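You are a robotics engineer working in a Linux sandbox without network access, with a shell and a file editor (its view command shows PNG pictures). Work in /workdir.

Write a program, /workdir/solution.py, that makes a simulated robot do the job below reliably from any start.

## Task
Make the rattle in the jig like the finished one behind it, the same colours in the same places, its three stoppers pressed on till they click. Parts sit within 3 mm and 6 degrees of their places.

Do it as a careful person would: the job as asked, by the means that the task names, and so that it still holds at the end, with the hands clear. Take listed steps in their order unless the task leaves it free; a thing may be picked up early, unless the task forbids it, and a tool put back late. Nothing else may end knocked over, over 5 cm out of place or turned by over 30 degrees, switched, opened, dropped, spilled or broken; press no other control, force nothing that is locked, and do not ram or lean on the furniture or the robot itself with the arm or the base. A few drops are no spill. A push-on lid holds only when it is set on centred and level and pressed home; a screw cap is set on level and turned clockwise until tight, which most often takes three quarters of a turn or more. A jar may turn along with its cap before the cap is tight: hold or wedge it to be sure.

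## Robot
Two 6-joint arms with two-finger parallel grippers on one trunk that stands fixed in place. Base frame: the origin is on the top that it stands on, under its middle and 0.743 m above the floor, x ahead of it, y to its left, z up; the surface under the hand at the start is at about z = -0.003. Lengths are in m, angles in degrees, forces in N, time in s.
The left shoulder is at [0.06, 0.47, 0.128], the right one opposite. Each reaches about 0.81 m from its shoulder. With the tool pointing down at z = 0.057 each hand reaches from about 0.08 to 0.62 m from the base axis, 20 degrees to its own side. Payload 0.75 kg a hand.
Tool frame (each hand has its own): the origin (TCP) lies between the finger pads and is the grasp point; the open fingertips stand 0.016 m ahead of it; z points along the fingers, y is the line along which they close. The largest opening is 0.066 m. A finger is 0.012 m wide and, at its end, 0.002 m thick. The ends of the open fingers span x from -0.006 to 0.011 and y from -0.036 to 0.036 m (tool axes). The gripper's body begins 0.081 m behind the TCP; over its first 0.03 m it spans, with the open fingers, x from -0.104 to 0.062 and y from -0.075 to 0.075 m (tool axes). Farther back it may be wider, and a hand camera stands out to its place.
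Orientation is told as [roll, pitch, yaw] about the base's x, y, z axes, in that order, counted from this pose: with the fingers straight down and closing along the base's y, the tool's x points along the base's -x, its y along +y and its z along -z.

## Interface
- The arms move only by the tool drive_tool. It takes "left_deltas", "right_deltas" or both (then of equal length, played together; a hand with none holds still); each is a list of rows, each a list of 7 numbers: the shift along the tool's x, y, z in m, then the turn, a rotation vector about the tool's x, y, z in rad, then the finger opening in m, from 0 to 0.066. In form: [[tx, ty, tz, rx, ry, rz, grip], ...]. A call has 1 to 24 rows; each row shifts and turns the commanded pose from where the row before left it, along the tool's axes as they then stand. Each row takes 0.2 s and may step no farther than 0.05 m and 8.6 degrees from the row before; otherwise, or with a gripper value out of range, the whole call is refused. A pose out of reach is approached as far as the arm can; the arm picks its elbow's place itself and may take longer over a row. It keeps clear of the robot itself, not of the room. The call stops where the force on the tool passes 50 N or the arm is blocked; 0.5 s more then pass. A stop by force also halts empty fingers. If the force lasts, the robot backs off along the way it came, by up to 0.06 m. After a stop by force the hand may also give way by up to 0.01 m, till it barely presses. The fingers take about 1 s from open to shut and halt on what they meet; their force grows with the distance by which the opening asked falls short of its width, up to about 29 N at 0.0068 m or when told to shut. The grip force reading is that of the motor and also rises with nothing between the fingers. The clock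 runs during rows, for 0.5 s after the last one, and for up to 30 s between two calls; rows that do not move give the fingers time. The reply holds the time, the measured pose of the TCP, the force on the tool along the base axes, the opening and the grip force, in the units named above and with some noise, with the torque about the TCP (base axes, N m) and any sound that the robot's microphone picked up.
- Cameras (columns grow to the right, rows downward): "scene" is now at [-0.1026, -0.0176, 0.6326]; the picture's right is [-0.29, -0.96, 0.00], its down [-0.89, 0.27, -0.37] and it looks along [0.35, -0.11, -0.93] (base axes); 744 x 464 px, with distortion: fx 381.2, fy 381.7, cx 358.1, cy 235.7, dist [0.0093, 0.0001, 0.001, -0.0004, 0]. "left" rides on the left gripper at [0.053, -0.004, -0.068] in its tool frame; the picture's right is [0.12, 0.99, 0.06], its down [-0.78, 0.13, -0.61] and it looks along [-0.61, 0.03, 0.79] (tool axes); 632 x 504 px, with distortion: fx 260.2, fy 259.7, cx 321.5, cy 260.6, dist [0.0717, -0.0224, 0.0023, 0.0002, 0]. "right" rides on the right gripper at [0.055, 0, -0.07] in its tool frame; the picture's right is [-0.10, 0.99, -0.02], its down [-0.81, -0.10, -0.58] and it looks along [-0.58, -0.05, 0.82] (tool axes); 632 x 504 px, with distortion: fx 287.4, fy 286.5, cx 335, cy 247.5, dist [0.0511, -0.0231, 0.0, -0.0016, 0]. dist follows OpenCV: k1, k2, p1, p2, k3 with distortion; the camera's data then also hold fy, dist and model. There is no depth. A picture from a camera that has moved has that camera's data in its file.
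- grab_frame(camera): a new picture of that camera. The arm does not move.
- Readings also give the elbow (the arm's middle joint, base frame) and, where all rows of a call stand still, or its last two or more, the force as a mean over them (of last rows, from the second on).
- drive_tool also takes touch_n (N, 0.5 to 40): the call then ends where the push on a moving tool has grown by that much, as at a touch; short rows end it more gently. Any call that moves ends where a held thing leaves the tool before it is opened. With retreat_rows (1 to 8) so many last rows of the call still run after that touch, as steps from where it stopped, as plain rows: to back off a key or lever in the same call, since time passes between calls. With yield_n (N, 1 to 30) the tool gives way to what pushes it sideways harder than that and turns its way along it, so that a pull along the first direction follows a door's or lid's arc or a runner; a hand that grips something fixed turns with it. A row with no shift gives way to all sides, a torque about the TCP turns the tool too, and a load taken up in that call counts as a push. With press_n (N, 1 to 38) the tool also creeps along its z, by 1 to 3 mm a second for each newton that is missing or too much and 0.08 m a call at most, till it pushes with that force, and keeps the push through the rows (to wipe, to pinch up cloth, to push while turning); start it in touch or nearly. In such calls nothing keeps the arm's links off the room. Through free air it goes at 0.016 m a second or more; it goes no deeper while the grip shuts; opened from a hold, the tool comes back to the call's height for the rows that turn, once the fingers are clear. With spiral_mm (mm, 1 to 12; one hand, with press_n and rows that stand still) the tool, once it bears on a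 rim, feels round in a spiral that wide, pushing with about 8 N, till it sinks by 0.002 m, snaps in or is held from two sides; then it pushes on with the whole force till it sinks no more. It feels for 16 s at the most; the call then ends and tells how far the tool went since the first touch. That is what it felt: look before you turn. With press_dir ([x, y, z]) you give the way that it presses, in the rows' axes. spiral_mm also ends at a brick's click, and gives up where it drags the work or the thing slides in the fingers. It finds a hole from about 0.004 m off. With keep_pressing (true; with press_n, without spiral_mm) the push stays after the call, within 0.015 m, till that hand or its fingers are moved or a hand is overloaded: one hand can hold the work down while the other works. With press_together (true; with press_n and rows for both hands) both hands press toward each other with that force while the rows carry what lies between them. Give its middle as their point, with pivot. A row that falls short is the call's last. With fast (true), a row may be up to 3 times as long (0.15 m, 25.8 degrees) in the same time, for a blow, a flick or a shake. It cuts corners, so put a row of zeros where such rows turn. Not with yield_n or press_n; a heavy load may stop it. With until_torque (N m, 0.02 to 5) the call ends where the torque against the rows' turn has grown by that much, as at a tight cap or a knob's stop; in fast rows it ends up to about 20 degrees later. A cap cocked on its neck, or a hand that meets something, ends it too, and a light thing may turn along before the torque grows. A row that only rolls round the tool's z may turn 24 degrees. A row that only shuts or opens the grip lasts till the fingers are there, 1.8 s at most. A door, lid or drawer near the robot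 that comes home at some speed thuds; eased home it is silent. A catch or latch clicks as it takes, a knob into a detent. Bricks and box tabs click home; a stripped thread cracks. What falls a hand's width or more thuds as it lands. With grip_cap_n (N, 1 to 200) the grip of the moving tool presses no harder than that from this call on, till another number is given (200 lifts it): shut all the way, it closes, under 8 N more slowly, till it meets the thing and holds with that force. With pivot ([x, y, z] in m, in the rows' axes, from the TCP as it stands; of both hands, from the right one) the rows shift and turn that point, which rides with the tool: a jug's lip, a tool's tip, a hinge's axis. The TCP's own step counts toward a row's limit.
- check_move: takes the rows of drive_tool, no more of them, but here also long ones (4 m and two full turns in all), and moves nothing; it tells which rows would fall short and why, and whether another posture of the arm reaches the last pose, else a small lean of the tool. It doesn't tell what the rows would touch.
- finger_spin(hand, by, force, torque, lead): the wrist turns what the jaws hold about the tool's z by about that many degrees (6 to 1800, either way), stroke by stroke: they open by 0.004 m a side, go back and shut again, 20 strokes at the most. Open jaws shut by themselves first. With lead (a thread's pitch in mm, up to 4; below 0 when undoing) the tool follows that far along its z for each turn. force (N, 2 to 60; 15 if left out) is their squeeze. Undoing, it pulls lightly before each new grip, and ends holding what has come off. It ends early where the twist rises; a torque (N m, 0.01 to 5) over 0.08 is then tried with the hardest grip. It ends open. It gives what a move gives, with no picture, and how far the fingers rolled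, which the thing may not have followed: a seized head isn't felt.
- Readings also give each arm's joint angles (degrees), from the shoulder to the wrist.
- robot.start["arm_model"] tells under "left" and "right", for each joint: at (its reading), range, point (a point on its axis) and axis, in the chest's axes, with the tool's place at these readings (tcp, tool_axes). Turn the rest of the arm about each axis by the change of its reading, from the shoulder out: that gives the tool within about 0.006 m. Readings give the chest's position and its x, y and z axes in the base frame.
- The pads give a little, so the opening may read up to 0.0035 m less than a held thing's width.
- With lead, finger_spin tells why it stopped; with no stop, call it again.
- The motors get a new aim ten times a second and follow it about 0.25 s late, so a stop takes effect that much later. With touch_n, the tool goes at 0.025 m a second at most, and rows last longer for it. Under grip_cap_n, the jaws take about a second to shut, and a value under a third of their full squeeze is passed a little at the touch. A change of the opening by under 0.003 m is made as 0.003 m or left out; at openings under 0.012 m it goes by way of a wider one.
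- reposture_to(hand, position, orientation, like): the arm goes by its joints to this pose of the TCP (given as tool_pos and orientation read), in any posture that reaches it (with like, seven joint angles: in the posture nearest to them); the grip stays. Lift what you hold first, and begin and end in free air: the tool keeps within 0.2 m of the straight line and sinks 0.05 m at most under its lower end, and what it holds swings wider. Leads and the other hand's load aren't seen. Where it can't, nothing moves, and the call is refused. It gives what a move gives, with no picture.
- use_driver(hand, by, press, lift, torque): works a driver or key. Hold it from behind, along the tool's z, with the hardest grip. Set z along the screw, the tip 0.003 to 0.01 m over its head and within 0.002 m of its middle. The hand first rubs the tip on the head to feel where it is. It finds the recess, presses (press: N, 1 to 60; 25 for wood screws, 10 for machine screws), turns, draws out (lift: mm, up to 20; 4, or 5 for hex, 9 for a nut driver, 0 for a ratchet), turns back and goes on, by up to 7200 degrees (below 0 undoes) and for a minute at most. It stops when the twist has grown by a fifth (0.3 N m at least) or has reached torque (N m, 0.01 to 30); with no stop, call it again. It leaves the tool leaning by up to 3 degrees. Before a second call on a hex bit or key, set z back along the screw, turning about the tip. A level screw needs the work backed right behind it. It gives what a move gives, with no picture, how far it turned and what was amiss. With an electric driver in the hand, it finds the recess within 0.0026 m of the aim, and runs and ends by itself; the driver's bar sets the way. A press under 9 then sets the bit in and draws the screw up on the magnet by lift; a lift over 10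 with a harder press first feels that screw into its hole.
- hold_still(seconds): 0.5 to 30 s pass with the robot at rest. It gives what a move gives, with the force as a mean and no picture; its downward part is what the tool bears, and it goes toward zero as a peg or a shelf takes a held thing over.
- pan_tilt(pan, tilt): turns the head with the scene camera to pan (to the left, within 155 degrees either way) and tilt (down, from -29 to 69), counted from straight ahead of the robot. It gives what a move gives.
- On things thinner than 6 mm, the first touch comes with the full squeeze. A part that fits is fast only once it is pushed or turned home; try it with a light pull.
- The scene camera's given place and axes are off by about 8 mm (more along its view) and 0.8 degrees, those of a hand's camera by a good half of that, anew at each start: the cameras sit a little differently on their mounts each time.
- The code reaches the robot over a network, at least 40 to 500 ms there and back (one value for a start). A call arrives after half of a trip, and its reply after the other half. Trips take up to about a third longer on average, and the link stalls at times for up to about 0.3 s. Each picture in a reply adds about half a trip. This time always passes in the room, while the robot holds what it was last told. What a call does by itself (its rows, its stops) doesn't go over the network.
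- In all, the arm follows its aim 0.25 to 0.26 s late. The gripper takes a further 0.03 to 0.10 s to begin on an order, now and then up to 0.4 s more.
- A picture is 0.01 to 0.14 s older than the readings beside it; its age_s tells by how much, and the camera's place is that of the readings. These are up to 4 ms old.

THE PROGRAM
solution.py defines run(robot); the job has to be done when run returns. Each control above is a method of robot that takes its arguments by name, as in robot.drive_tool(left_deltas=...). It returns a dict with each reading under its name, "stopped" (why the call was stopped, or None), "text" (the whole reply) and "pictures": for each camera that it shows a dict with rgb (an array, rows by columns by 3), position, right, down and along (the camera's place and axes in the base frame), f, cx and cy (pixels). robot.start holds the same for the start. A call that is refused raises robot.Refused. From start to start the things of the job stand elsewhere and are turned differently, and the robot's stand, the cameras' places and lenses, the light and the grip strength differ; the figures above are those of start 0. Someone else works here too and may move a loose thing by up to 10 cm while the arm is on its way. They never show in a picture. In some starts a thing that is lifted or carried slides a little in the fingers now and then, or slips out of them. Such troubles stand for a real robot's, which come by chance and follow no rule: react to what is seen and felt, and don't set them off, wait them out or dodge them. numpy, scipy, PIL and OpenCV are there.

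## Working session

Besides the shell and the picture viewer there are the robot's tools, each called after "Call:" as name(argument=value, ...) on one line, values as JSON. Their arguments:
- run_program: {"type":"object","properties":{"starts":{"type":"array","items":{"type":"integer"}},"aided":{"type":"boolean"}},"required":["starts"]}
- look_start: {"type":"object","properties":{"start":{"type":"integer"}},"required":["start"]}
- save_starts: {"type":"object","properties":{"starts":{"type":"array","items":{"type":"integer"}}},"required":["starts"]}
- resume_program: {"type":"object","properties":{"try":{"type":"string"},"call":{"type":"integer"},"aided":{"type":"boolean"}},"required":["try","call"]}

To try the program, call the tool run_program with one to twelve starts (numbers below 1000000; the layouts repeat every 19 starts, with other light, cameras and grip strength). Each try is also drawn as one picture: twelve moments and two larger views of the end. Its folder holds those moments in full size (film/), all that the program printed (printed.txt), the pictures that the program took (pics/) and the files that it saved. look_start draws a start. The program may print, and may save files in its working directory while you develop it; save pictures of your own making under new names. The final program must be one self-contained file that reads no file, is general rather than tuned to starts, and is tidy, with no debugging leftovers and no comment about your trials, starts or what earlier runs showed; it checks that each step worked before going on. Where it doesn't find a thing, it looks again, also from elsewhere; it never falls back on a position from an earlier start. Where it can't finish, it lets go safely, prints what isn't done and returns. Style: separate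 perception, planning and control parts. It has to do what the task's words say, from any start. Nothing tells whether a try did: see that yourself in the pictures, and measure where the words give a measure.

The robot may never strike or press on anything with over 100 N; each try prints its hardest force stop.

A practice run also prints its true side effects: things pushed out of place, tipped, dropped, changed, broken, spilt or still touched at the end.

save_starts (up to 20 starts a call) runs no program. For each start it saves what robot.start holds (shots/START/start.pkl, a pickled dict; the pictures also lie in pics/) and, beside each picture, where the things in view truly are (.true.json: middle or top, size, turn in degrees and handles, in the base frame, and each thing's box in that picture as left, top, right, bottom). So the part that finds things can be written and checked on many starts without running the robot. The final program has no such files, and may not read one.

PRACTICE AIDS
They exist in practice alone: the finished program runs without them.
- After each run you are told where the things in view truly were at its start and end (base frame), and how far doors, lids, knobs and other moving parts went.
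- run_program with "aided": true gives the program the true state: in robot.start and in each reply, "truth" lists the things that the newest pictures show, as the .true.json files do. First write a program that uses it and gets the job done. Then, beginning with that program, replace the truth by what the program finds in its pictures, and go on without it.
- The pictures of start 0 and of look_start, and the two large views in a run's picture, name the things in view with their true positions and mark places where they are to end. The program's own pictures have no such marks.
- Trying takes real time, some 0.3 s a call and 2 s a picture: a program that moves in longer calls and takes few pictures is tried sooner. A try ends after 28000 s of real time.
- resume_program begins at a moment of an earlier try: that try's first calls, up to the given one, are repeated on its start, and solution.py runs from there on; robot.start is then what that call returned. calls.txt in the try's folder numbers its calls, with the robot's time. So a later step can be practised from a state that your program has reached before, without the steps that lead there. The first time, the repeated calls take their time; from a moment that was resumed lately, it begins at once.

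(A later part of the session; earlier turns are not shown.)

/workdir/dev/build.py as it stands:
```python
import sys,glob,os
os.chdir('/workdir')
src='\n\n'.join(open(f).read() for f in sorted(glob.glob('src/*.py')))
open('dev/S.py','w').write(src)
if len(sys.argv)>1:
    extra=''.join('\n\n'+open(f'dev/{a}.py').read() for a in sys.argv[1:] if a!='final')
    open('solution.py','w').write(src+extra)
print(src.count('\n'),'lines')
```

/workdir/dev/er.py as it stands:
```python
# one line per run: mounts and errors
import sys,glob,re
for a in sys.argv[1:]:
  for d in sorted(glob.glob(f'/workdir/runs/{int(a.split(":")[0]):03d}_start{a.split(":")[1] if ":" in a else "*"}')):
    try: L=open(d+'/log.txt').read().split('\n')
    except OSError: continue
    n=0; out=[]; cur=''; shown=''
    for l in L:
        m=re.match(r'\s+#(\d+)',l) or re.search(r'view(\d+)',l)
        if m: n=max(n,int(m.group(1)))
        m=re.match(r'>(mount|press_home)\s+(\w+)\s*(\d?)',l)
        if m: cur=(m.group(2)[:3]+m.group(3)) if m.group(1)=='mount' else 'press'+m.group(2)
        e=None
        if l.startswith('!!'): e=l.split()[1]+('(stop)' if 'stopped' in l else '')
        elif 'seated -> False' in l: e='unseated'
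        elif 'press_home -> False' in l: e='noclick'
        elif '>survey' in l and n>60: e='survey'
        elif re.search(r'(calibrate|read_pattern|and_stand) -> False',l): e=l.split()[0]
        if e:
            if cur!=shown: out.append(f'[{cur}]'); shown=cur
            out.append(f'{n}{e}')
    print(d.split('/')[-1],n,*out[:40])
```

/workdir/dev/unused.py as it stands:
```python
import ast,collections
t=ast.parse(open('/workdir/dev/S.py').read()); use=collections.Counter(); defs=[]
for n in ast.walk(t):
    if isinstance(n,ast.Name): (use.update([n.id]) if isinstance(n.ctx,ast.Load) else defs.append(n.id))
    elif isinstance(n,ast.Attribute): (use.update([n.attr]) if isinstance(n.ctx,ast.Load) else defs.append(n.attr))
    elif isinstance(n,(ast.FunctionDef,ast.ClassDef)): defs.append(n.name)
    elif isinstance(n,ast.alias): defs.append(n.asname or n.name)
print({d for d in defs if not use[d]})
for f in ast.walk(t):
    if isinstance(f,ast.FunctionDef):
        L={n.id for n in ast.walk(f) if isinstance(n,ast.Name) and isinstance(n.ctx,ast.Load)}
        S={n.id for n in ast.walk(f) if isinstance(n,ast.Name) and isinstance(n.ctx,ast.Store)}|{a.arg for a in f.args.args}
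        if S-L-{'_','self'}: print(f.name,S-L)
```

Call:
run_program(starts=[196,197,198,199,240,241,242,243])

```text
start 196: the program ran to its end; ended at 942 s after 650 calls; force stops 0; side effects: none; picture: runs/065_start196/film.png
truly, at the start (base frame, m): red bottle top middle [0.372, 0.114, 0.022], turned -145.0 degrees; white bead middle [0.131, -0.196, 0.006], turned 153.0 degrees; yellow bottle top middle [0.423, 0.076, 0.022], turned 45.0 degrees; green bottle top middle [0.499, 0.172, 0.022], turned -141.0 degrees; black bead middle [-0.061, -0.111, 0.006], turned 134.0 degrees; red bottle top middle [0.448, 0.21, 0.022], turned 68.0 degrees; yellow bottle top middle [0.463, 0.124, 0.022], turned -115.0 degrees; blue bead middle [0.16, -0.115, 0.006], turned -174.0 degrees; green bottle top middle [0.411, 0.163, 0.022], turned 49.0 degrees; stopper middle [0.028, -0.206, 0.017], turned 61.0 degrees; stopper middle [-0.004, -0.25, 0.017], turned -67.0 degrees; stopper middle [-0.043, -0.315, 0.017], turned -123.0 degrees; finished rattle middle [0.354, -0.146, 0.106], turned -131.0 degrees; bottle top board middle [0.437, 0.143, 0.011], turned -128.0 degrees; rattle stick middle [0.18, 0.005, 0.034], turned -131.0 degrees
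truly, at the end (base frame, m): red bottle top middle [0.193, 0.02, 0.023], turned 41.0 degrees; white bead middle [0.194, 0.02, 0.034], turned 7.0 degrees; yellow bottle top middle [0.11, -0.076, 0.023], turned 175.0 degrees; green bottle top middle [0.11, -0.075, 0.04], turned 31.0 degrees; black bead middle [0.153, -0.028, 0.034], turned -179.0 degrees; red bottle top middle [0.152, -0.029, 0.04], turned 175.0 degrees; yellow bottle top middle [0.194, 0.02, 0.04], turned 46.0 degrees; green bottle top middle [0.151, -0.028, 0.023], turned -112.0 degrees; stopper middle [0.11, -0.077, 0.06], turned -77.0 degrees; stopper middle [0.152, -0.028, 0.06], turned 151.0 degrees; stopper middle [0.194, 0.02, 0.06], turned 43.0 degrees; finished rattle middle [0.354, -0.146, 0.106], turned -131.0 degrees; bead board middle [-0.018, -0.264, 0.007], turned -109.0 degrees; rattle stick middle [0.181, 0.005, 0.034], turned -131.0 degrees; bottle top board middle [0.433, 0.14, 0.011], turned -128.0 degrees
calls 650 cpu 72 filled [4, 4, 4] 398close_on

start 197: the program ran to its end; ended at 906 s after 679 calls; force stops 0; side effects: none; picture: runs/065_start197/film.png
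truly, at the start (base frame, m): red bottle top middle [0.112, 0.239, 0.024], turned -113.0 degrees; white bead middle [0.35, -0.125, 0.006], turned -59.0 degrees; yellow bottle top middle [0.156, 0.364, 0.024], turned -113.0 degrees; green bottle top middle [0.135, 0.301, 0.024], turned 58.0 degrees; black bead middle [0.217, -0.254, 0.006], turned 167.0 degrees; red bottle top middle [0.221, 0.341, 0.024], turned 66.0 degrees; yellow bottle top middle [0.199, 0.276, 0.024], turned 85.0 degrees; blue bead middle [0.393, -0.095, 0.006], turned -44.0 degrees; green bottle top middle [0.178, 0.215, 0.024], turned 71.0 degrees; stopper middle [0.384, -0.193, 0.019], turned -33.0 degrees; stopper middle [0.446, -0.312, 0.019], turned 91.0 degrees; rattle stick middle [0.276, -0.013, 0.037], turned -85.0 degrees; finished rattle middle [0.505, 0.008, 0.106], turned -85.0 degrees; bottle top board middle [0.167, 0.289, 0.011], turned -109.0 degrees; bead board middle [0.385, -0.287, 0.007], turned -63.0 degrees
truly, at the end (base frame, m): red bottle top middle [0.276, 0.008, 0.024], turned 152.0 degrees; white bead middle [0.275, 0.009, 0.036], turned -69.0 degrees; yellow bottle top middle [0.275, 0.008, 0.044], turned 88.0 degrees; green bottle top middle [0.281, -0.061, 0.024], turned -56.0 degrees; black bead middle [0.282, -0.061, 0.036], turned 123.0 degrees; red bottle top middle [0.281, -0.062, 0.044], turned -67.0 degrees; yellow bottle top middle [0.288, -0.13, 0.024], turned -30.0 degrees; blue bead middle [0.288, -0.13, 0.036], turned -128.0 degrees; green bottle top middle [0.287, -0.13, 0.044], turned -31.0 degrees; stopper middle [0.274, 0.008, 0.065], turned -115.0 degrees; stopper middle [0.281, -0.061, 0.065], turned 77.0 degrees; stopper middle [0.287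, -0.13, 0.065], turned -169.0 degrees; bottle top board middle [0.166, 0.29, 0.011], turned -109.0 degrees; bead board middle [0.385, -0.288, 0.007], turned -63.0 degrees
calls 679 cpu 66 filled [4, 4, 4]

start 198: the program ran to its end; ended at 873 s after 674 calls; force stops 0; side effects: none; picture: runs/065_start198/film.png
truly, at the start (base frame, m): red bottle top middle [0.446, 0.307, 0.019], turned -128.0 degrees; white bead middle [0.249, -0.122, 0.003], turned 40.0 degrees; yellow bottle top middle [0.503, 0.281, 0.019], turned 86.0 degrees; green bottle top middle [0.479, 0.225, 0.019], turned 46.0 degrees; black bead middle [0.464, -0.118, 0.003], turned -49.0 degrees; red bottle top middle [0.452, 0.171, 0.019], turned -110.0 degrees; yellow bottle top middle [0.395, 0.199, 0.019], turned -118.0 degrees; blue bead middle [0.441, -0.459, 0.003], turned 73.0 degrees; green bottle top middle [0.42, 0.252, 0.019], turned -105.0 degrees; stopper middle [0.4, -0.233, 0.003], turned 48.0 degrees; stopper middle [0.265, -0.283, 0.014], turned -153.0 degrees; stopper middle [0.278, -0.399, 0.014], turned -145.0 degrees; rattle stick middle [0.336, -0.09, 0.031], turned -90.0 degrees; finished rattle middle [0.567, -0.083, 0.104], turned -90.0 degrees; bottle top board middle [0.45, 0.24, 0.007], turned -115.0 degrees; bead board middle [0.256, -0.361, 0.004], turned -77.0 degrees
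truly, at the end (base frame, m): red bottle top middle [0.336, -0.071, 0.019], turned 71.0 degrees; yellow bottle top middle [0.336, -0.069, 0.037], turned -72.0 degrees; green bottle top middle [0.336, -0.195, 0.037], turned -90.0 degrees; black bead middle [0.337, -0.133, 0.03], turned -135.0 degrees; red bottle top middle [0.336, -0.133, 0.037], turned 107.0 degrees; yellow bottle top middle [0.335, -0.196, 0.019], turned 107.0 degrees; blue bead middle [0.337, -0.196, 0.03], turned 87.0 degrees; green bottle top middle [0.336, -0.133, 0.019], turned 107.0 degrees; stopper middle [0.337, -0.07, 0.056], turned 33.0 degrees; stopper middle [0.337, -0.133, 0.056], turned 132.0 degrees; stopper middle [0.337, -0.196, 0.056], turned -149.0 degrees; bead board middle [0.256, -0.361, 0.004], turned -77.0 degrees; bottle top board middle [0.449, 0.24, 0.007], turned -115.0 degrees; rattle stick middle [0.337, -0.089, 0.031], turned -90.0 degrees
calls 674 cpu 60 filled [4, 4, 4]

start 199: the program ran to its end; ended at 876 s after 632 calls; force stops 0; side effects: none; picture: runs/065_start199/film.png
truly, at the start (base frame, m): red bottle top middle [0.234, 0.16, 0.02], turned -141.0 degrees; white bead middle [0.372, -0.332, 0.016], turned -170.0 degrees; yellow bottle top middle [0.337, 0.241, 0.02], turned -129.0 degrees; green bottle top middle [0.282, 0.266, 0.02], turned 59.0 degrees; black bead middle [0.425, -0.199, 0.005], turned -72.0 degrees; red bottle top middle [0.259, 0.212, 0.02], turned 51.0 degrees; yellow bottle top middle [0.314, 0.19, 0.02], turned 58.0 degrees; blue bead middle [0.279, -0.452, 0.005], turned -174.0 degrees; green bottle top middle [0.289, 0.137, 0.02], turned 78.0 degrees; stopper middle [0.347, -0.284, 0.016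], turned -82.0 degrees; stopper middle [0.348, -0.326, 0.016], turned -59.0 degrees; stopper middle [0.373, -0.486, 0.005], turned -6.0 degrees; rattle stick middle [0.309, -0.059, 0.031], turned -89.0 degrees; finished rattle middle [0.538, -0.043, 0.106], turned -89.0 degrees; bottle top board middle [0.286, 0.201, 0.009], turned -113.0 degrees; bead board middle [0.328, -0.348, 0.005], turned -87.0 degrees
truly, at the end (base frame, m): red bottle top middle [0.309, -0.101, 0.037], turned 101.0 degrees; yellow bottle top middle [0.309, -0.041, 0.037], turned 105.0 degrees; green bottle top middle [0.31, -0.1, 0.021], turned -72.0 degrees; black bead middle [0.311, -0.1, 0.031], turned -154.0 degrees; red bottle top middle [0.31, -0.041, 0.021], turned -73.0 degrees; yellow bottle top middle [0.312, -0.162, 0.021], turned -72.0 degrees; blue bead middle [0.312, -0.161, 0.031], turned 134.0 degrees; green bottle top middle [0.311, -0.161, 0.037], turned -49.0 degrees; stopper middle [0.31, -0.101, 0.056], turned -53.0 degrees; stopper middle [0.309, -0.04, 0.056], turned -124.0 degrees; stopper middle [0.311, -0.161, 0.056], turned 1.0 degrees; bead board middle [0.328, -0.348, 0.005], turned -87.0 degrees; bottle top board middle [0.285, 0.203, 0.009], turned -114.0 degrees
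calls 632 cpu 62 filled [4, 4, 4]

start 240: the program ran to its end; ended at 878 s after 665 calls; force stops 0; side effects: none; picture: runs/065_start240/film.png
truly, at the start (base frame, m): red bottle top middle [0.198, 0.201, 0.015], turned -104.0 degrees; white bead middle [0.454, -0.242, -0.001], turned -123.0 degrees; yellow bottle top middle [0.203, 0.146, 0.015], turned -81.0 degrees; green bottle top middle [0.131, 0.254, 0.015], turned -74.0 degrees; black bead middle [0.437, -0.367, -0.001], turned -168.0 degrees; red bottle top middle [0.137, 0.197, 0.015], turned -88.0 degrees; yellow bottle top middle [0.143, 0.14, 0.015], turned -92.0 degrees; blue bead middle [0.29, -0.275, -0.001], turned 142.0 degrees; green bottle top middle [0.192, 0.261, 0.015], turned -61.0 degrees; stopper middle [0.368, -0.261, -0.001], turned 153.0 degrees; stopper middle [0.336, -0.346, 0.01], turned 116.0 degrees; stopper middle [0.345, -0.425, 0.01], turned 131.0 degrees; rattle stick middle [0.301, -0.081, 0.026], turned -83.0 degrees; finished rattle middle [0.53, -0.054, 0.1], turned -83.0 degrees; bottle top board middle [0.168, 0.2, 0.004], turned -85.0 degrees; bead board middle [0.311, -0.386, 0.0], turned -66.0 degrees
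truly, at the end (base frame, m): red bottle top middle [0.306, -0.122, 0.032], turned 147.0 degrees; white bead middle [0.3, -0.062, 0.026], turned 64.0 degrees; yellow bottle top middle [0.299, -0.063, 0.032], turned 174.0 degrees; green bottle top middle [0.314, -0.182, 0.032], turned -174.0 degrees; black bead middle [0.307, -0.123, 0.026], turned -174.0 degrees; red bottle top middle [0.3, -0.063, 0.015], turned 179.0 degrees; yellow bottle top middle [0.314, -0.182, 0.015], turned 172.0 degrees; blue bead middle [0.314, -0.182, 0.026], turned 90.0 degrees; green bottle top middle [0.307, -0.121, 0.015], turned -174.0 degrees; stopper middle [0.306, -0.122, 0.05], turned 131.0 degrees; stopper middle [0.299, -0.063, 0.05], turned 101.0 degrees; stopper middle [0.313, -0.182, 0.05], turned 132.0 degrees; bead board middle [0.311, -0.386, 0.0], turned -66.0 degrees; bottle top board middle [0.166, 0.203, 0.004], turned -85.0 degrees; rattle stick middle [0.302, -0.081, 0.026], turned -83.0 degrees
calls 665 cpu 64 filled [4, 4, 4] 243check_held

start 241: the program ran to its end; ended at 838 s after 676 calls; force stops 0; side effects: none; picture: runs/065_start241/film.png
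truly, at the start (base frame, m): red bottle top middle [0.371, 0.331, 0.022], turned -63.0 degrees; white bead middle [0.285, -0.323, 0.005], turned 42.0 degrees; yellow bottle top middle [0.358, 0.394, 0.022], turned 99.0 degrees; green bottle top middle [0.292, 0.38, 0.022], turned 102.0 degrees; black bead middle [0.178, -0.301, 0.005], turned 133.0 degrees; red bottle top middle [0.307, 0.318, 0.022], turned -64.0 degrees; yellow bottle top middle [0.386, 0.271, 0.022], turned -69.0 degrees; blue bead middle [0.235, -0.129, 0.015], turned 1.0 degrees; green bottle top middle [0.32, 0.254, 0.022], turned 98.0 degrees; stopper middle [0.348, -0.232, 0.017], turned -13.0 degrees; stopper middle [0.362, -0.288, 0.017], turned -85.0 degrees; stopper middle [0.379, -0.33, 0.017], turned 122.0 degrees; rattle stick middle [0.261, 0.022, 0.034], turned -86.0 degrees; finished rattle middle [0.491, 0.039, 0.105], turned -86.0 degrees; bottle top board middle [0.339, 0.324, 0.01], turned -77.0 degrees; bead board middle [0.36, -0.296, 0.006], turned -75.0 degrees
truly, at the end (base frame, m): red bottle top middle [0.259, 0.041, 0.022], turned 149.0 degrees; yellow bottle top middle [0.259, 0.042, 0.041], turned -68.0 degrees; green bottle top middle [0.269, -0.092, 0.041], turned -138.0 degrees; red bottle top middle [0.264, -0.025, 0.041], turned 149.0 degrees; yellow bottle top middle [0.271, -0.092, 0.022], turned 95.0 degrees; green bottle top middle [0.266, -0.025, 0.022], turned -103.0 degrees; stopper middle [0.265, -0.025, 0.061], turned -51.0 degrees; stopper middle [0.259, 0.042, 0.061], turned -110.0 degrees; stopper middle [0.27, -0.092, 0.061], turned 107.0 degrees; bottle top board middle [0.339, 0.325, 0.01], turned -77.0 degrees; bead board middle [0.36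, -0.296, 0.006], turned -75.0 degrees
calls 676 cpu 64 filled [4, 4, 4] 137close_on 481close_on

start 242: the program ran to its end; ended at 1149 s after 697 calls; force stops 0; side effects: none; picture: runs/065_start242/film.png
truly, at the start (base frame, m): red bottle top middle [0.344, 0.183, 0.023], turned 79.0 degrees; white bead middle [0.297, -0.365, 0.018], turned -53.0 degrees; yellow bottle top middle [0.345, 0.31, 0.023], turned 98.0 degrees; green bottle top middle [0.276, 0.185, 0.023], turned 76.0 degrees; black bead middle [0.354, -0.471, 0.006], turned 63.0 degrees; red bottle top middle [0.278, 0.249, 0.023], turned -86.0 degrees; yellow bottle top middle [0.278, 0.313, 0.023], turned -101.0 degrees; blue bead middle [0.402, -0.347, 0.006], turned 8.0 degrees; green bottle top middle [0.342, 0.248, 0.023], turned -68.0 degrees; stopper middle [0.259, -0.255, 0.006], turned -21.0 degrees; stopper middle [0.265, -0.336, 0.018], turned 34.0 degrees; stopper middle [0.293, -0.434, 0.018], turned -53.0 degrees; finished rattle middle [0.516, -0.059, 0.107], turned -86.0 degrees; rattle stick middle [0.286, -0.074, 0.036], turned -86.0 degrees; bottle top board middle [0.31, 0.248, 0.011], turned -91.0 degrees; bead board middle [0.247, -0.366, 0.007], turned -76.0 degrees
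truly, at the end (base frame, m): red bottle top middle [0.29, -0.12, 0.042], turned -61.0 degrees; white bead middle [0.286, -0.055, 0.035], turned -71.0 degrees; yellow bottle top middle [0.295, -0.186, 0.024], turned -52.0 degrees; green bottle top middle [0.294, -0.187, 0.042], turned -114.0 degrees; black bead middle [0.29, -0.121, 0.035], turned 139.0 degrees; red bottle top middle [0.286, -0.055, 0.024], turned 151.0 degrees; yellow bottle top middle [0.286, -0.054, 0.042], turned 39.0 degrees; green bottle top middle [0.289, -0.121, 0.024], turned 151.0 degrees; stopper middle [0.294, -0.187, 0.062], turned -113.0 degrees; stopper middle [0.29, -0.121, 0.062], turned 5.0 degrees; stopper middle [0.286, -0.054, 0.062], turned -114.0 degrees; bead board middle [0.247, -0.366, 0.007], turned -76.0 degrees; bottle top board middle [0.309, 0.249, 0.011], turned -91.0 degrees; rattle stick middle [0.287, -0.075, 0.036], turned -86.0 degrees
calls 697 cpu 72 filled [4, 4, 4] 269sight 363close_on 489close_on

start 243: the program ran to its end; ended at 935 s after 705 calls; force stops 0; side effects: none; picture: runs/065_start243/film.png
truly, at the start (base frame, m): red bottle top middle [0.337, 0.214, 0.022], turned 55.0 degrees; white bead middle [0.166, -0.147, 0.007], turned -32.0 degrees; yellow bottle top middle [0.365, 0.268, 0.022], turned 94.0 degrees; green bottle top middle [0.284, 0.243, 0.022], turned -104.0 degrees; black bead middle [0.256, -0.455, 0.007], turned -69.0 degrees; red bottle top middle [0.313, 0.162, 0.022], turned 71.0 degrees; yellow bottle top middle [0.26, 0.191, 0.022], turned -103.0 degrees; blue bead middle [0.338, -0.174, 0.007], turned -30.0 degrees; green bottle top middle [0.31, 0.295, 0.022], turned 63.0 degrees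; stopper middle [0.19, -0.256, 0.018], turned 55.0 degrees; stopper middle [0.214, -0.31, 0.018], turned 146.0 degrees; stopper middle [0.295, -0.469, 0.007], turned 73.0 degrees; rattle stick middle [0.281, -0.035, 0.033], turned -93.0 degrees; finished rattle middle [0.511, -0.048, 0.108], turned -93.0 degrees; bottle top board middle [0.312, 0.229, 0.011], turned -117.0 degrees; bead board middle [0.21, -0.318, 0.008], turned -60.0 degrees
truly, at the end (base frame, m): red bottle top middle [0.282, -0.015, 0.023], turned -148.0 degrees; white bead middle [0.282, -0.016, 0.033], turned 173.0 degrees; yellow bottle top middle [0.282, -0.016, 0.039], turned -56.0 degrees; green bottle top middle [0.275, -0.137, 0.039], turned 121.0 degrees; red bottle top middle [0.279, -0.077, 0.039], turned -65.0 degrees; yellow bottle top middle [0.275, -0.137, 0.023], turned 136.0 degrees; green bottle top middle [0.278, -0.077, 0.023], turned -85.0 degrees; stopper middle [0.275, -0.137, 0.058], turned 25.0 degrees; stopper middle [0.278, -0.077, 0.058], turned 93.0 degrees; stopper middle [0.282, -0.016, 0.058], turned 76.0 degrees; bead board middle [0.21, -0.318, 0.008], turned -60.0 degrees; bottle top board middle [0.311, 0.229, 0.011], turned -117.0 degrees
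calls 705 cpu 74 filled [4, 4, 4] 88close_on
```

```bash
cd /workdir/dev; python3 er.py 65; python3 t114.py 65 | head -8
```

```text
065_start196 650 [blu2] 296survey [red1] 398close_on [ora0] 523survey
065_start197 679 62survey [ora2] 614survey
065_start198 674
065_start199 632
065_start240 665 [whi0] 243check_held
065_start241 676 [gre1] 137close_on [gre2] 481close_on
065_start242 697 [bla1] 269sight [yel0] 363close_on [gre2] 489close_on(stop)
065_start243 705 66survey [red0] 88close_on [whi0] 279survey
[(('bead', 1), 24), (('cap', 1), 48), (('stopper', 1), 24)]
[ 2.74 -0.12 10.39 -0.32  0.1   0.43  0.13 -3.23 -0.03 -0.39  6.72  0.01  0.03 -0.  ]
[0.8  0.1  1.19 2.13 0.54 0.48 0.57 0.94 0.35 0.35 0.64 0.08 0.09 0.11]
[ 1.4 -0.4  8.6 -2.6 -1.5 -0.3 -1.2 -5.1 -0.8 -1.1  5.8 -0.1 -0.1 -0.2]
[ 4.3 -0.  13.2  7.7  1.   1.4  1.  -1.6  0.6  0.6  7.7  0.1  0.2  0.3]
```

```bash
cd /workdir && python3 dev/unused.py; awk 'length>120' src/* | head; wc -l src/*; diff -r src /tmp/src_065 && echo same; python3 dev/build.py final && wc -l solution.py && grep -n -i -E "dbg|debug|pickle|open\(|truth|trial|start [0-9]" solution.py | head -20
```

```text
{'__init__', 'run', '_'}
  142 src/10_geometry.py
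  116 src/20_things.py
  186 src/30_views.py
  249 src/32_jig.py
  227 src/34_parts.py
  167 src/36_bench.py
  243 src/40_planning.py
  177 src/50_control.py
  457 src/60_job.py
 1964 total
same
1980 lines
1980 solution.py
1273:        if rough:  # what seems to overlap the part must in truth be a little farther off
```

```bash
cd /workdir && sed -n 1,470p solution.py
```

```text
"""Assemble the rattle in the jig like the finished one behind it.

The head camera finds the jig and the loose parts. Each hand camera is calibrated against its
own fingers and against the jig, and reads the colours off the finished rattle. The parts are
then threaded layer by layer under the hand camera, and the stoppers are pressed till they click.
A bottle top that one arm cannot both fetch and thread changes hands on the rattle's handle.

Lengths are in metres and angles in radians. Poses are 4 x 4 matrices.
"""
import contextlib
import functools
import itertools
from dataclasses import dataclass, field, replace

import cv2
import numpy as np
from scipy.linalg import block_diag
from scipy.ndimage import shift as shift_image, uniform_filter1d
from scipy.spatial.transform import Rotation

# ======================================================================================
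# Geometry
# ======================================================================================

MM = 1e-3
DEG = np.pi / 180
UP = np.array([0.0, 0.0, 1.0])
SIDES = ("left", "right")
FINGERS_DOWN = np.diag([-1.0, 1.0, -1.0])
invert = np.linalg.inv


def length(vectors):
    return np.linalg.norm(vectors, axis=-1)


def unit(vectors):
    return vectors / (length(vectors)[..., None] + 1e-12)


def wrap(angle):
    return (angle + np.pi) % (2 * np.pi) - np.pi


def heading(vector):
    return np.arctan2(vector[1], vector[0])


def turn(x=0.0, y=0.0, z=0.0):
    """The rotation matrix of a rotation vector."""
    return cv2.Rodrigues(np.array([x, y, z], float))[0]


def turn_vector(rotation):
    return Rotation.from_matrix(rotation).as_rotvec()


def turn_between(a, b):
    """The shortest rotation that takes direction a to direction b."""
    axis = np.cross(a, b)
    return turn(*unit(axis) * np.arctan2(length(axis), a @ b))


def frame(rotation=np.eye(3), origin=(0.0, 0.0, 0.0)):
    pose = np.eye(4)
    pose[:3, :3], pose[:3, 3] = rotation, origin
    return pose


def twist(values):
    """A pose from three angles and three lengths."""
    return frame(turn(*values[:3]), values[3:6])


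def shifted(pose, shift):
    return frame(pose[:3, :3], pose[:3, 3] + shift)


def blend(first, second, share):
    rotation = turn(*share * turn_vector(second[:3, :3] @ first[:3, :3].T)) @ first[:3, :3]
    return frame(rotation, first[:3, 3] + share * (second[:3, 3] - first[:3, 3]))


def apply(pose, points):
    return np.asarray(points) @ pose[:3, :3].T + pose[:3, 3]


def circle(radius, height=0.0, count=36):
    angles = np.arange(count) * 2 * np.pi / count
    return np.stack([radius * np.cos(angles), radius * np.sin(angles), np.full(count, height)], 1)


def corners(box):
    """The eight corners of a box given by its lowest and highest corner."""
    return np.array(list(itertools.product(*np.transpose(box))))


def plane_grid(half_x, half_y, step, height=0.0):
    """Points of a level grid around the origin: x runs along the columns, y along the rows."""
    x, y = (np.arange(-round(half / step), round(half / step) + 1) * step for half in (half_x, half_y))
    return np.stack(np.broadcast_arrays(x[None], y[:, None], height), -1)


class Kinematics:
    """One arm as waist, shoulder, elbow and a three-joint wrist; all angles zero is straight up."""

    def __init__(self, model, chest):
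        points = np.array(model["point"]) + chest
        self.shoulder = points[1]
        self.links = length(np.diff([points[1], points[3], points[5], np.add(model["tcp"], chest)], axis=0))
        self.limits = np.radians(model["range"])[[0, 1, 3, 4, 5, 6]]
        tool = frame(np.transpose(model["tool_axes"]), np.add(model["tcp"], chest))
        self.limits[1:3] += (self.inverse(tool)[1:3] - np.radians(model["at"])[[1, 3]])[:, None]

    def forward(self, joints):
        """The tool's pose."""
        upper = turn(z=joints[0]) @ turn(y=joints[1])
        fore = upper @ turn(y=joints[2])
        hand = fore @ turn(z=joints[3]) @ turn(y=joints[4]) @ turn(z=joints[5])
        return frame(hand, self.shoulder + self.links @ [upper[:, 2], fore[:, 2], hand[:, 2]])

    def inverse(self, pose):
        """Joint angles with the elbow up; beyond reach the arm comes out straight."""
        upper, fore, hand = self.links
        wrist = pose[:3, 3] - hand * pose[:3, 2] - self.shoulder
        elbow = np.arccos(np.clip((wrist @ wrist - upper ** 2 - fore ** 2) / (2 * upper * fore), -1, 1))
        shoulder = (np.arctan2(length(wrist[:2]), wrist[2])
                    - np.arctan2(fore * np.sin(elbow), upper + fore * np.cos(elbow)))
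        rest = (turn(z=heading(wrist)) @ turn(y=shoulder + elbow)).T @ pose[:3, :3]
        return np.array([heading(wrist), shoulder, elbow, heading(rest[:, 2]),
                         np.arccos(np.clip(rest[2, 2], -1, 1)), np.arctan2(rest[2, 1], -rest[2, 0])])

    def confined(self, joints):
        """The nearest joint angles that the arm can take."""
        low, high = (self.limits + [1.5 * DEG, -1.5 * DEG]).T
        return np.clip(joints, np.r_[low[:2], 6 * DEG, low[3:]], high)

    def slack(self, joints):
        """The least angle by which the joints stay off their limits and off awkward postures."""
        low = np.maximum(self.limits[:, 0] + 2 * DEG, np.radians([-170, -90, 15, -110, 8, -180]))
        high = np.minimum(self.limits[:, 1] - 2 * DEG, np.radians([170, 180, 160, 110, 180, 180]))
        return min((joints - low).min(), (high - joints).min())


# ======================================================================================
# The shapes of things
# ======================================================================================

# The jig's frame: x from the handle to the far pin, y toward the finished rattle, z from the
# table. The jig, the boards and the parts share one scale factor, which is measured.
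PIN_X = np.array([-21.0, 44.0, 109.0]) * MM
PIN_RADIUS = 2.0 * MM
PIN_TOP = 63.2 * MM
PADDLE_TOP = 22.0 * MM
PLATE = np.array([[-158, -44.6, 0], [158, 44.6, 10.1]]) * MM
RAILS = np.array([[[-35.4, -35.7, 10.1], [123.5, -22.7, 18.9]], [[-35.4, 22.7, 10.1], [123.5, 35.7, 18.9]],
                  [[135, -21.8, 10.1], [147.4, 21.8, 18.9]], [[-148.2, -21.8, 10.1], [-135, 21.8, 18.9]]]) * MM
STICK = np.array([[[-44.5, -22.7, 10.1], [135, 22.7, 22]], [[-135, -13, 10.1], [-44.5, 13, 22]]]) * MM
STICK_PLAY = 1.1 * MM  # how far it can shift each way between the rails
PINS = np.array([[[x - PIN_RADIUS, -PIN_RADIUS, PADDLE_TOP], [x + PIN_RADIUS, PIN_RADIUS, PIN_TOP]]
                 for x in PIN_X])
REST = np.array([-66 * MM, 0, PADDLE_TOP])  # a bottle top that lies here overhangs the handle on both sides
SCREWS = np.array([[x, y, 11.0] for x in (-145.6, 145.6) for y in (-35.0, 35.0)]) * MM
SCREW_RADIUS = 3.7 * MM
BOARD = np.array([[-90, -60, 0], [90, 60, 12]]) * MM
BOARD_PEGS = np.array([[x, y, 12] for x in (-60, 0, 60) for y in (-30, 30)]) * MM
PEG, PEDESTAL = np.array([[2, 6], [10, 13]]) * MM  # the radius and the height of those for beads and for bottle tops


class Shape:
    """A convex body around its origin; ring is the radius of a white ring on its top."""

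    def __init__(self, name, points, ring=None):
        self.name, self.points, self.ring = name, points, ring
        self.radius, self.half = points[:, 0].max(), points[:, 2].max()


def lathed(*rings):
    return np.vstack([circle(radius * MM, height * MM) for radius, height in rings])


CAP = Shape("bottle top", lathed((15.4, -3.25), (13.3, 3.25)), ring=9.85 * MM)
BEAD = Shape("bead", lathed((7.1, -8), (8.6, -4), (8.6, 4), (7.1, 8)))
STOPPER = Shape("stopper", lathed((7.9, -8), (8, 4.6), (5, 8)))
SHAPES = {"red": CAP, "yellow": CAP, "green": CAP, "white": BEAD, "black": BEAD, "blue": BEAD,
          "orange": STOPPER, "wood": Shape("board", corners(BOARD))}
STOPPER_RIMS = np.array([[5, 8], [8, 4.6]]) * MM  # the radius and the height of its top's two edges
COLOURS = list(SHAPES)[:7]
LOOKS = [*COLOURS, "sunlit orange", "sunlit white"]
PIN = lathed((2.0, 22.0), (2.0, 60.7), (0.8, 63.2))
LAYERS = (CAP, BEAD, CAP, STOPPER)
SEATS = np.array([25.25, 36.5, 42.1, 62.8]) * MM  # the heights of the layers' middles

# The finished rattle leans back on its stand; the stand's frame lies on the table under it.
STAND = np.array([[[-172, -46, 0], [172, 66, 92]], [[-162, -28, 0], [162, 72, 156]]]) * MM
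BEYOND_STAND = np.array([[-2000, 200, 0], [2000, 2000, 2000]]) * MM  # the hands keep out of it
ON_STAND = frame(turn(x=-20 * DEG), [0, 0, 109 * MM]) @ frame(origin=[0, 0, -40.5 * MM])


def shape_of(look):
    """The shape that goes with a colour, or with a way in which it may look, such as "shaded white"."""
    return SHAPES[look.split()[-1]]


@dataclass(eq=False)
class Thing:
    """A part or a board. Its pose holds the scale, and its z runs from foot to top."""

    colour: str
    pose: np.ndarray
    score: float = 0.0
    spread: np.ndarray = field(default_factory=lambda: np.zeros((3, 3)))  # the covariance of its place

    @property
    def shape(self):
        return shape_of(self.colour)

    @property
    def centre(self):
        return self.pose[:3, 3]

    @property
    def axis(self):
        return unit(self.pose[:3, 2])

    @property
    def radius(self):
        return self.shape.radius * length(self.pose[:3, 0])

    @property
    def half(self):
        return self.shape.half * length(self.pose[:3, 0])

    @property
    def points(self):
        return apply(self.pose, self.shape.points)

    def seen_in(self, pose):
        """The same thing in another frame, in which the present one has this pose."""
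        return Thing(self.colour, pose @ self.pose, self.score, pose[:3, :3] @ self.spread @ pose[:3, :3].T)


# A finger in the tool's frame, with y counted outward from its gripping face.
MAX_OPENING = 0.066
TIP_Z = 16.0 * MM
TIP_FRONT = np.array([7.8 * MM, 0.0, TIP_Z])
TIP_BACK = np.array([-2.3 * MM, 0.0, TIP_Z])
TIP_OUTER = TIP_FRONT + [0.0, 1.4 * MM, 0.0]
BACK_EDGE = np.array([-0.159, 0.0, -1.0])
OUTER_EDGE = np.array([0.266, 0.260, -1.0])
BLADE = np.array([TIP_FRONT, TIP_BACK, TIP_OUTER, TIP_BACK + 0.085 * BACK_EDGE,
                  TIP_OUTER + 0.075 * OUTER_EDGE])
KNUCKLE = corners(np.array([[-10, 4, -62], [22, 36, -26]]) * MM)

# The robot's fixed parts, in the base frame: the feet of its arms and head, the arms' plates and the head's post.
FEET = np.array([[[-190, 395, 0], [135, 545, 110]], [[-190, -545, 0], [135, -395, 110]],
                 [[-52, -52, 0], [52, 52, 50]]]) * MM
FITTINGS = np.array([[[-205, 360, 0], [100, 580, 12]], [[-205, -580, 0], [100, -360, 12]],
                     [[-110, -32, 0], [34, 32, 400]]]) * MM
TURRET = np.array([[112, 12], [98, 110], [75, 300]]) * MM  # the radii and heights of the steps around a shoulder


# ======================================================================================
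# Perception: pictures and edge fitting
# ======================================================================================


class View:
    """A picture with its lens; pose is the best known place of its camera."""

    def __init__(self, name, picture):
        self.name = name
        self.rgb = np.asarray(picture["rgb"], np.float32)
        self.focal = np.array([picture["f"], picture.get("fy", picture["f"])])
        self.centre = np.array([picture["cx"], picture["cy"]])
        self.distortion = np.array(picture.get("dist", np.zeros(5)), float)
        axes = np.transpose([picture["right"], picture["down"], picture["along"]])
        self.nominal = frame(Rotation.from_matrix(axes).as_matrix(), picture["position"])
        self.pose = self.nominal
        self.hidden = np.zeros(self.rgb.shape[:2], np.uint8)
        self.joints = self.tool = self.opening = None
        self.cache = {}

    def pixels(self, points):
        """Where points given in the camera's frame appear."""
        flat = points[..., :2] / np.maximum(points[..., 2:], 0.01)
        x, y = np.moveaxis(np.clip(flat, -2, 2), -1, 0)
        k1, k2, p1, p2, k3 = self.distortion
        r2 = np.minimum(x * x + y * y, 2.5)
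        gain = 1 + r2 * (k1 + r2 * (k2 + r2 * k3))
        skew = np.stack([2 * p1 * x * y + p2 * (r2 + 2 * x * x), 2 * p2 * x * y + p1 * (r2 + 2 * y * y)], -1)
        return (flat * gain[..., None] + skew) * self.focal + self.centre

    def project(self, points):
        """Where points given in the base frame appear."""
        return self.pixels(apply(invert(self.pose), points))

    def sample(self, pixels, image=None):
        image = self.rgb if image is None else image
        grid = np.asarray(pixels, np.float32).reshape(len(pixels), -1, 2)
        values = cv2.remap(image, grid, None, cv2.INTER_LINEAR, borderMode=cv2.BORDER_REPLICATE)
        return values.reshape(pixels.shape[:-1] + image.shape[2:])

    def shows(self, pixels):
        """Which pixels lie well inside the picture and are not hidden."""
        inside = (pixels > 4).all(-1) & (pixels < np.array(self.hidden.shape[::-1]) - 5).all(-1)
        central = length((pixels - self.centre) / self.focal) < 1.4
        return inside & central & (self.sample(pixels, self.hidden) == 0)

    def hide(self, points, margin=3):
        """Mark the picture of a convex body as of no use."""
        points = apply(invert(self.pose), points)
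        front, behind = points[points[:, 2] > 0.01][:, None], points[points[:, 2] <= 0.01]
        cut = front + (behind - front) * (front[..., 2:] - 0.01) / (front - behind)[..., 2:]
        if len(front):
            hull = cv2.convexHull(np.round(self.pixels(np.vstack([*front, *cut]))).astype(np.int32))
            cv2.fillConvexPoly(self.hidden, hull, 255)
            cv2.polylines(self.hidden, [hull], True, 255, 2 * margin + 1)

    def without(self, bodies, margin=3):
        """A copy of this view in which more convex bodies are hidden."""
        other = object.__new__(View)
        other.__dict__.update(self.__dict__, hidden=self.hidden.copy())
        for points in bodies:
            other.hide(points, margin)
        return other


def warmth(colours):
    """Positive on wood, near zero on grey, negative on the table."""
    return (colours[..., 0] - colours[..., 2]) / (colours[..., 0] + colours[..., 2] + 20)


def brightness(colours):
    return np.log(colours.mean(-1) + 12)


def glare(colours):
    """Near 1 where the sun bleaches a warm colour."""
    return (colours[..., 0] / 255) ** 4


def tones(colours):
    """Colours on a scale on which a step shows alike in the shade and in the glare."""
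    return np.log(colours + 30) + (colours / 255) ** 6


def chroma(colours):
    """Red against green and green against blue: much the same in light and in shade."""
    return (colours[..., :2] - colours[..., 1:]) / (colours[..., :2] + colours[..., 1:] + 16)


def silhouette(points, eye, count):
    """Evenly spread points on the outline of a convex body that is seen from the eye."""
    rays = (points - eye) @ turn_between(-UP, unit(points.mean(0) - eye))
    flat = rays[:, :2] / rays[:, 2:]
    order = cv2.convexHull(flat.astype(np.float32), returnPoints=False)[:, 0]
    order = np.r_[order, order[0]]
    way = np.r_[0, np.cumsum(length(np.diff(flat[order], axis=0)))]
    return np.stack([np.interp(np.arange(count) / count * way[-1], way, values) for values in points[order].T], 1)


def outward_normals(to_pixels, points, tangents, outward):
    """The unit normals of an outline in the picture."""
    here = to_pixels(points)
    normals = unit((to_pixels(points + 1e-4 * tangents) - here)[:, ::-1] * [-1, 1])
    return normals * np.sign(((to_pixels(points + 1e-4 * outward) - here) * normals).sum(1))[:, None]


def profiles(view, pixels, normals, reach):
    """The colours along each normal, pixel by pixel."""
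    lines = pixels[:, None] + normals[:, None] * np.arange(-reach, reach + 1)[:, None]
    along = (normals[:, ::-1] * [-1, 1])[:, None]
    return sum(view.sample(lines + side * along) for side in (-1, 0, 1)) / 3


def summit(values, peak):
    """The place of each row's peak, to a fraction of a column."""
    before, top, after = (values[np.arange(len(peak)), peak + k] for k in (-1, 0, 1))
    return peak + np.clip(0.5 * (after - before) / np.maximum(2 * top - before - after, 1e-3), -1, 1)


def find_edges(view, pixels, normals, reach, inwardness, any_step=0.0):
    """Search along each normal for the step from inside to outside: its place and its strength."""
    colours = profiles(view, pixels, normals, reach + 3)
    level, logs = (uniform_filter1d(values, 3, 1) for values in (inwardness(colours), tones(colours)))
    drop = level[:, 1:-5] - level[:, 5:-1] + any_step * length(logs[:, 2:-4] - logs[:, 4:-2])
    best = (drop * np.exp(-0.35 * np.linspace(-1, 1, 2 * reach + 1) ** 2)).argmax(1)
    rows = np.arange(len(best))
    slope = length(colours[:, 2:] - colours[:, :-2])
    peak = best + 1 + slope[rows[:, None], best[:, None] + [1, 2, 3]].argmax(1)
    return pixels + normals * (summit(slope, peak) - reach - 2)[:, None], drop[rows, best]


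def find_ridges(view, pixels, normals, reach):
    """Search along each normal for a thin white line: its place and its strength, which is NaN in full glare."""
    colours = profiles(view, pixels, normals, reach + 4)
    level, brightest = uniform_filter1d(colours.min(-1), 3, 1), np.median(colours.max(-1), 1)
    ridge = level[:, 3:-3] - (level[:, :-6] + level[:, 6:]) / 2
    peak = 1 + ridge[:, 1:-1].argmax(1)
    before, top, after = (level[np.arange(len(peak)), peak + k] for k in (0, 3, 6))
    beside = np.maximum(before, after)
    short_of_white = np.where(brightest > 215, brightest, 255) - beside
    strength = np.where(short_of_white > 20, (top - beside) / (np.clip(short_of_white, 0, beside) + 30), np.nan)
    return pixels + normals * (summit(ridge, peak) - reach - 1)[:, None], strength


def solve(residuals, values, mean, covariance, tolerance, rounds=3):
    """Robust least squares with a Gaussian prior: the best values and their covariance."""
    prior = invert(covariance)
    for _ in range(rounds):
        errors = residuals(values)
        slopes = np.stack([residuals(values + step) - errors for step in 1e-6 * np.eye(len(values))], 1) / 1e-6
        change = np.zeros(len(values))
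        for _ in range(4):
            weighted = slopes.T / (1 + ((errors + slopes @ change) / tolerance) ** 2)
            information = weighted @ slopes + prior
            change = -np.linalg.solve(information, weighted @ errors + prior @ (values - mean))
        values = values + change
    return values, invert(information)


@dataclass
class Fit:
    values: np.ndarray
    covariance: np.ndarray
    matched: int = 0
    tried: int = 1

    @property
    def quality(self):
        return self.matched / self.tried


def fit_outline(measure, values, mean, covariance, reaches):
    """Fit a model to edges that are sought ever closer to it.

    measure(values, reach) gives the number of edge points sought and a function that tells, for
    any values, by how many pixels the model misses those that were found.
    """
    fit = Fit(values, covariance)
    for reach in reaches:
        tried, residuals = measure(fit.values, reach)
        if tried < 8:
            return Fit(values, covariance)
        best, spread = solve(residuals, fit.values, mean, covariance, max(0.6, reach / 4), rounds=2)
        fit = Fit(best, spread, int((abs(residuals(best)) < 1.0).sum()), tried)
    return fit


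# ======================================================================================
# Perception: the jig, the boards and the calibration of arms and cameras
# ======================================================================================

JIG_BOXES = np.concatenate([[PLATE], RAILS, STICK, PINS])
JIG_WARMTH = np.array([0] + [1] * 6 + [0] * 3 + [-1])  # the last entry is the table
FIRST_PIN, SCREW = 7, -2


def first_hit(boxes, eye, points):
    """The box that each ray from the eye meets first (-1: none), and at what share of its way."""
    shares = (boxes - eye) / (points - eye + 1e-12)[:, None, None]
    enter, leave = shares.min(2).max(-1), shares.max(2).min(-1)
    enter = np.where((enter < leave) & (enter > 0), enter, np.inf)
    return np.where(np.isfinite(enter.min(1)), enter.argmin(1), -1), enter.min(1)


def seat(pin, layer):
    """The pose of a part on the stick."""
    return frame(origin=[PIN_X[pin], 0, SEATS[layer]])
```

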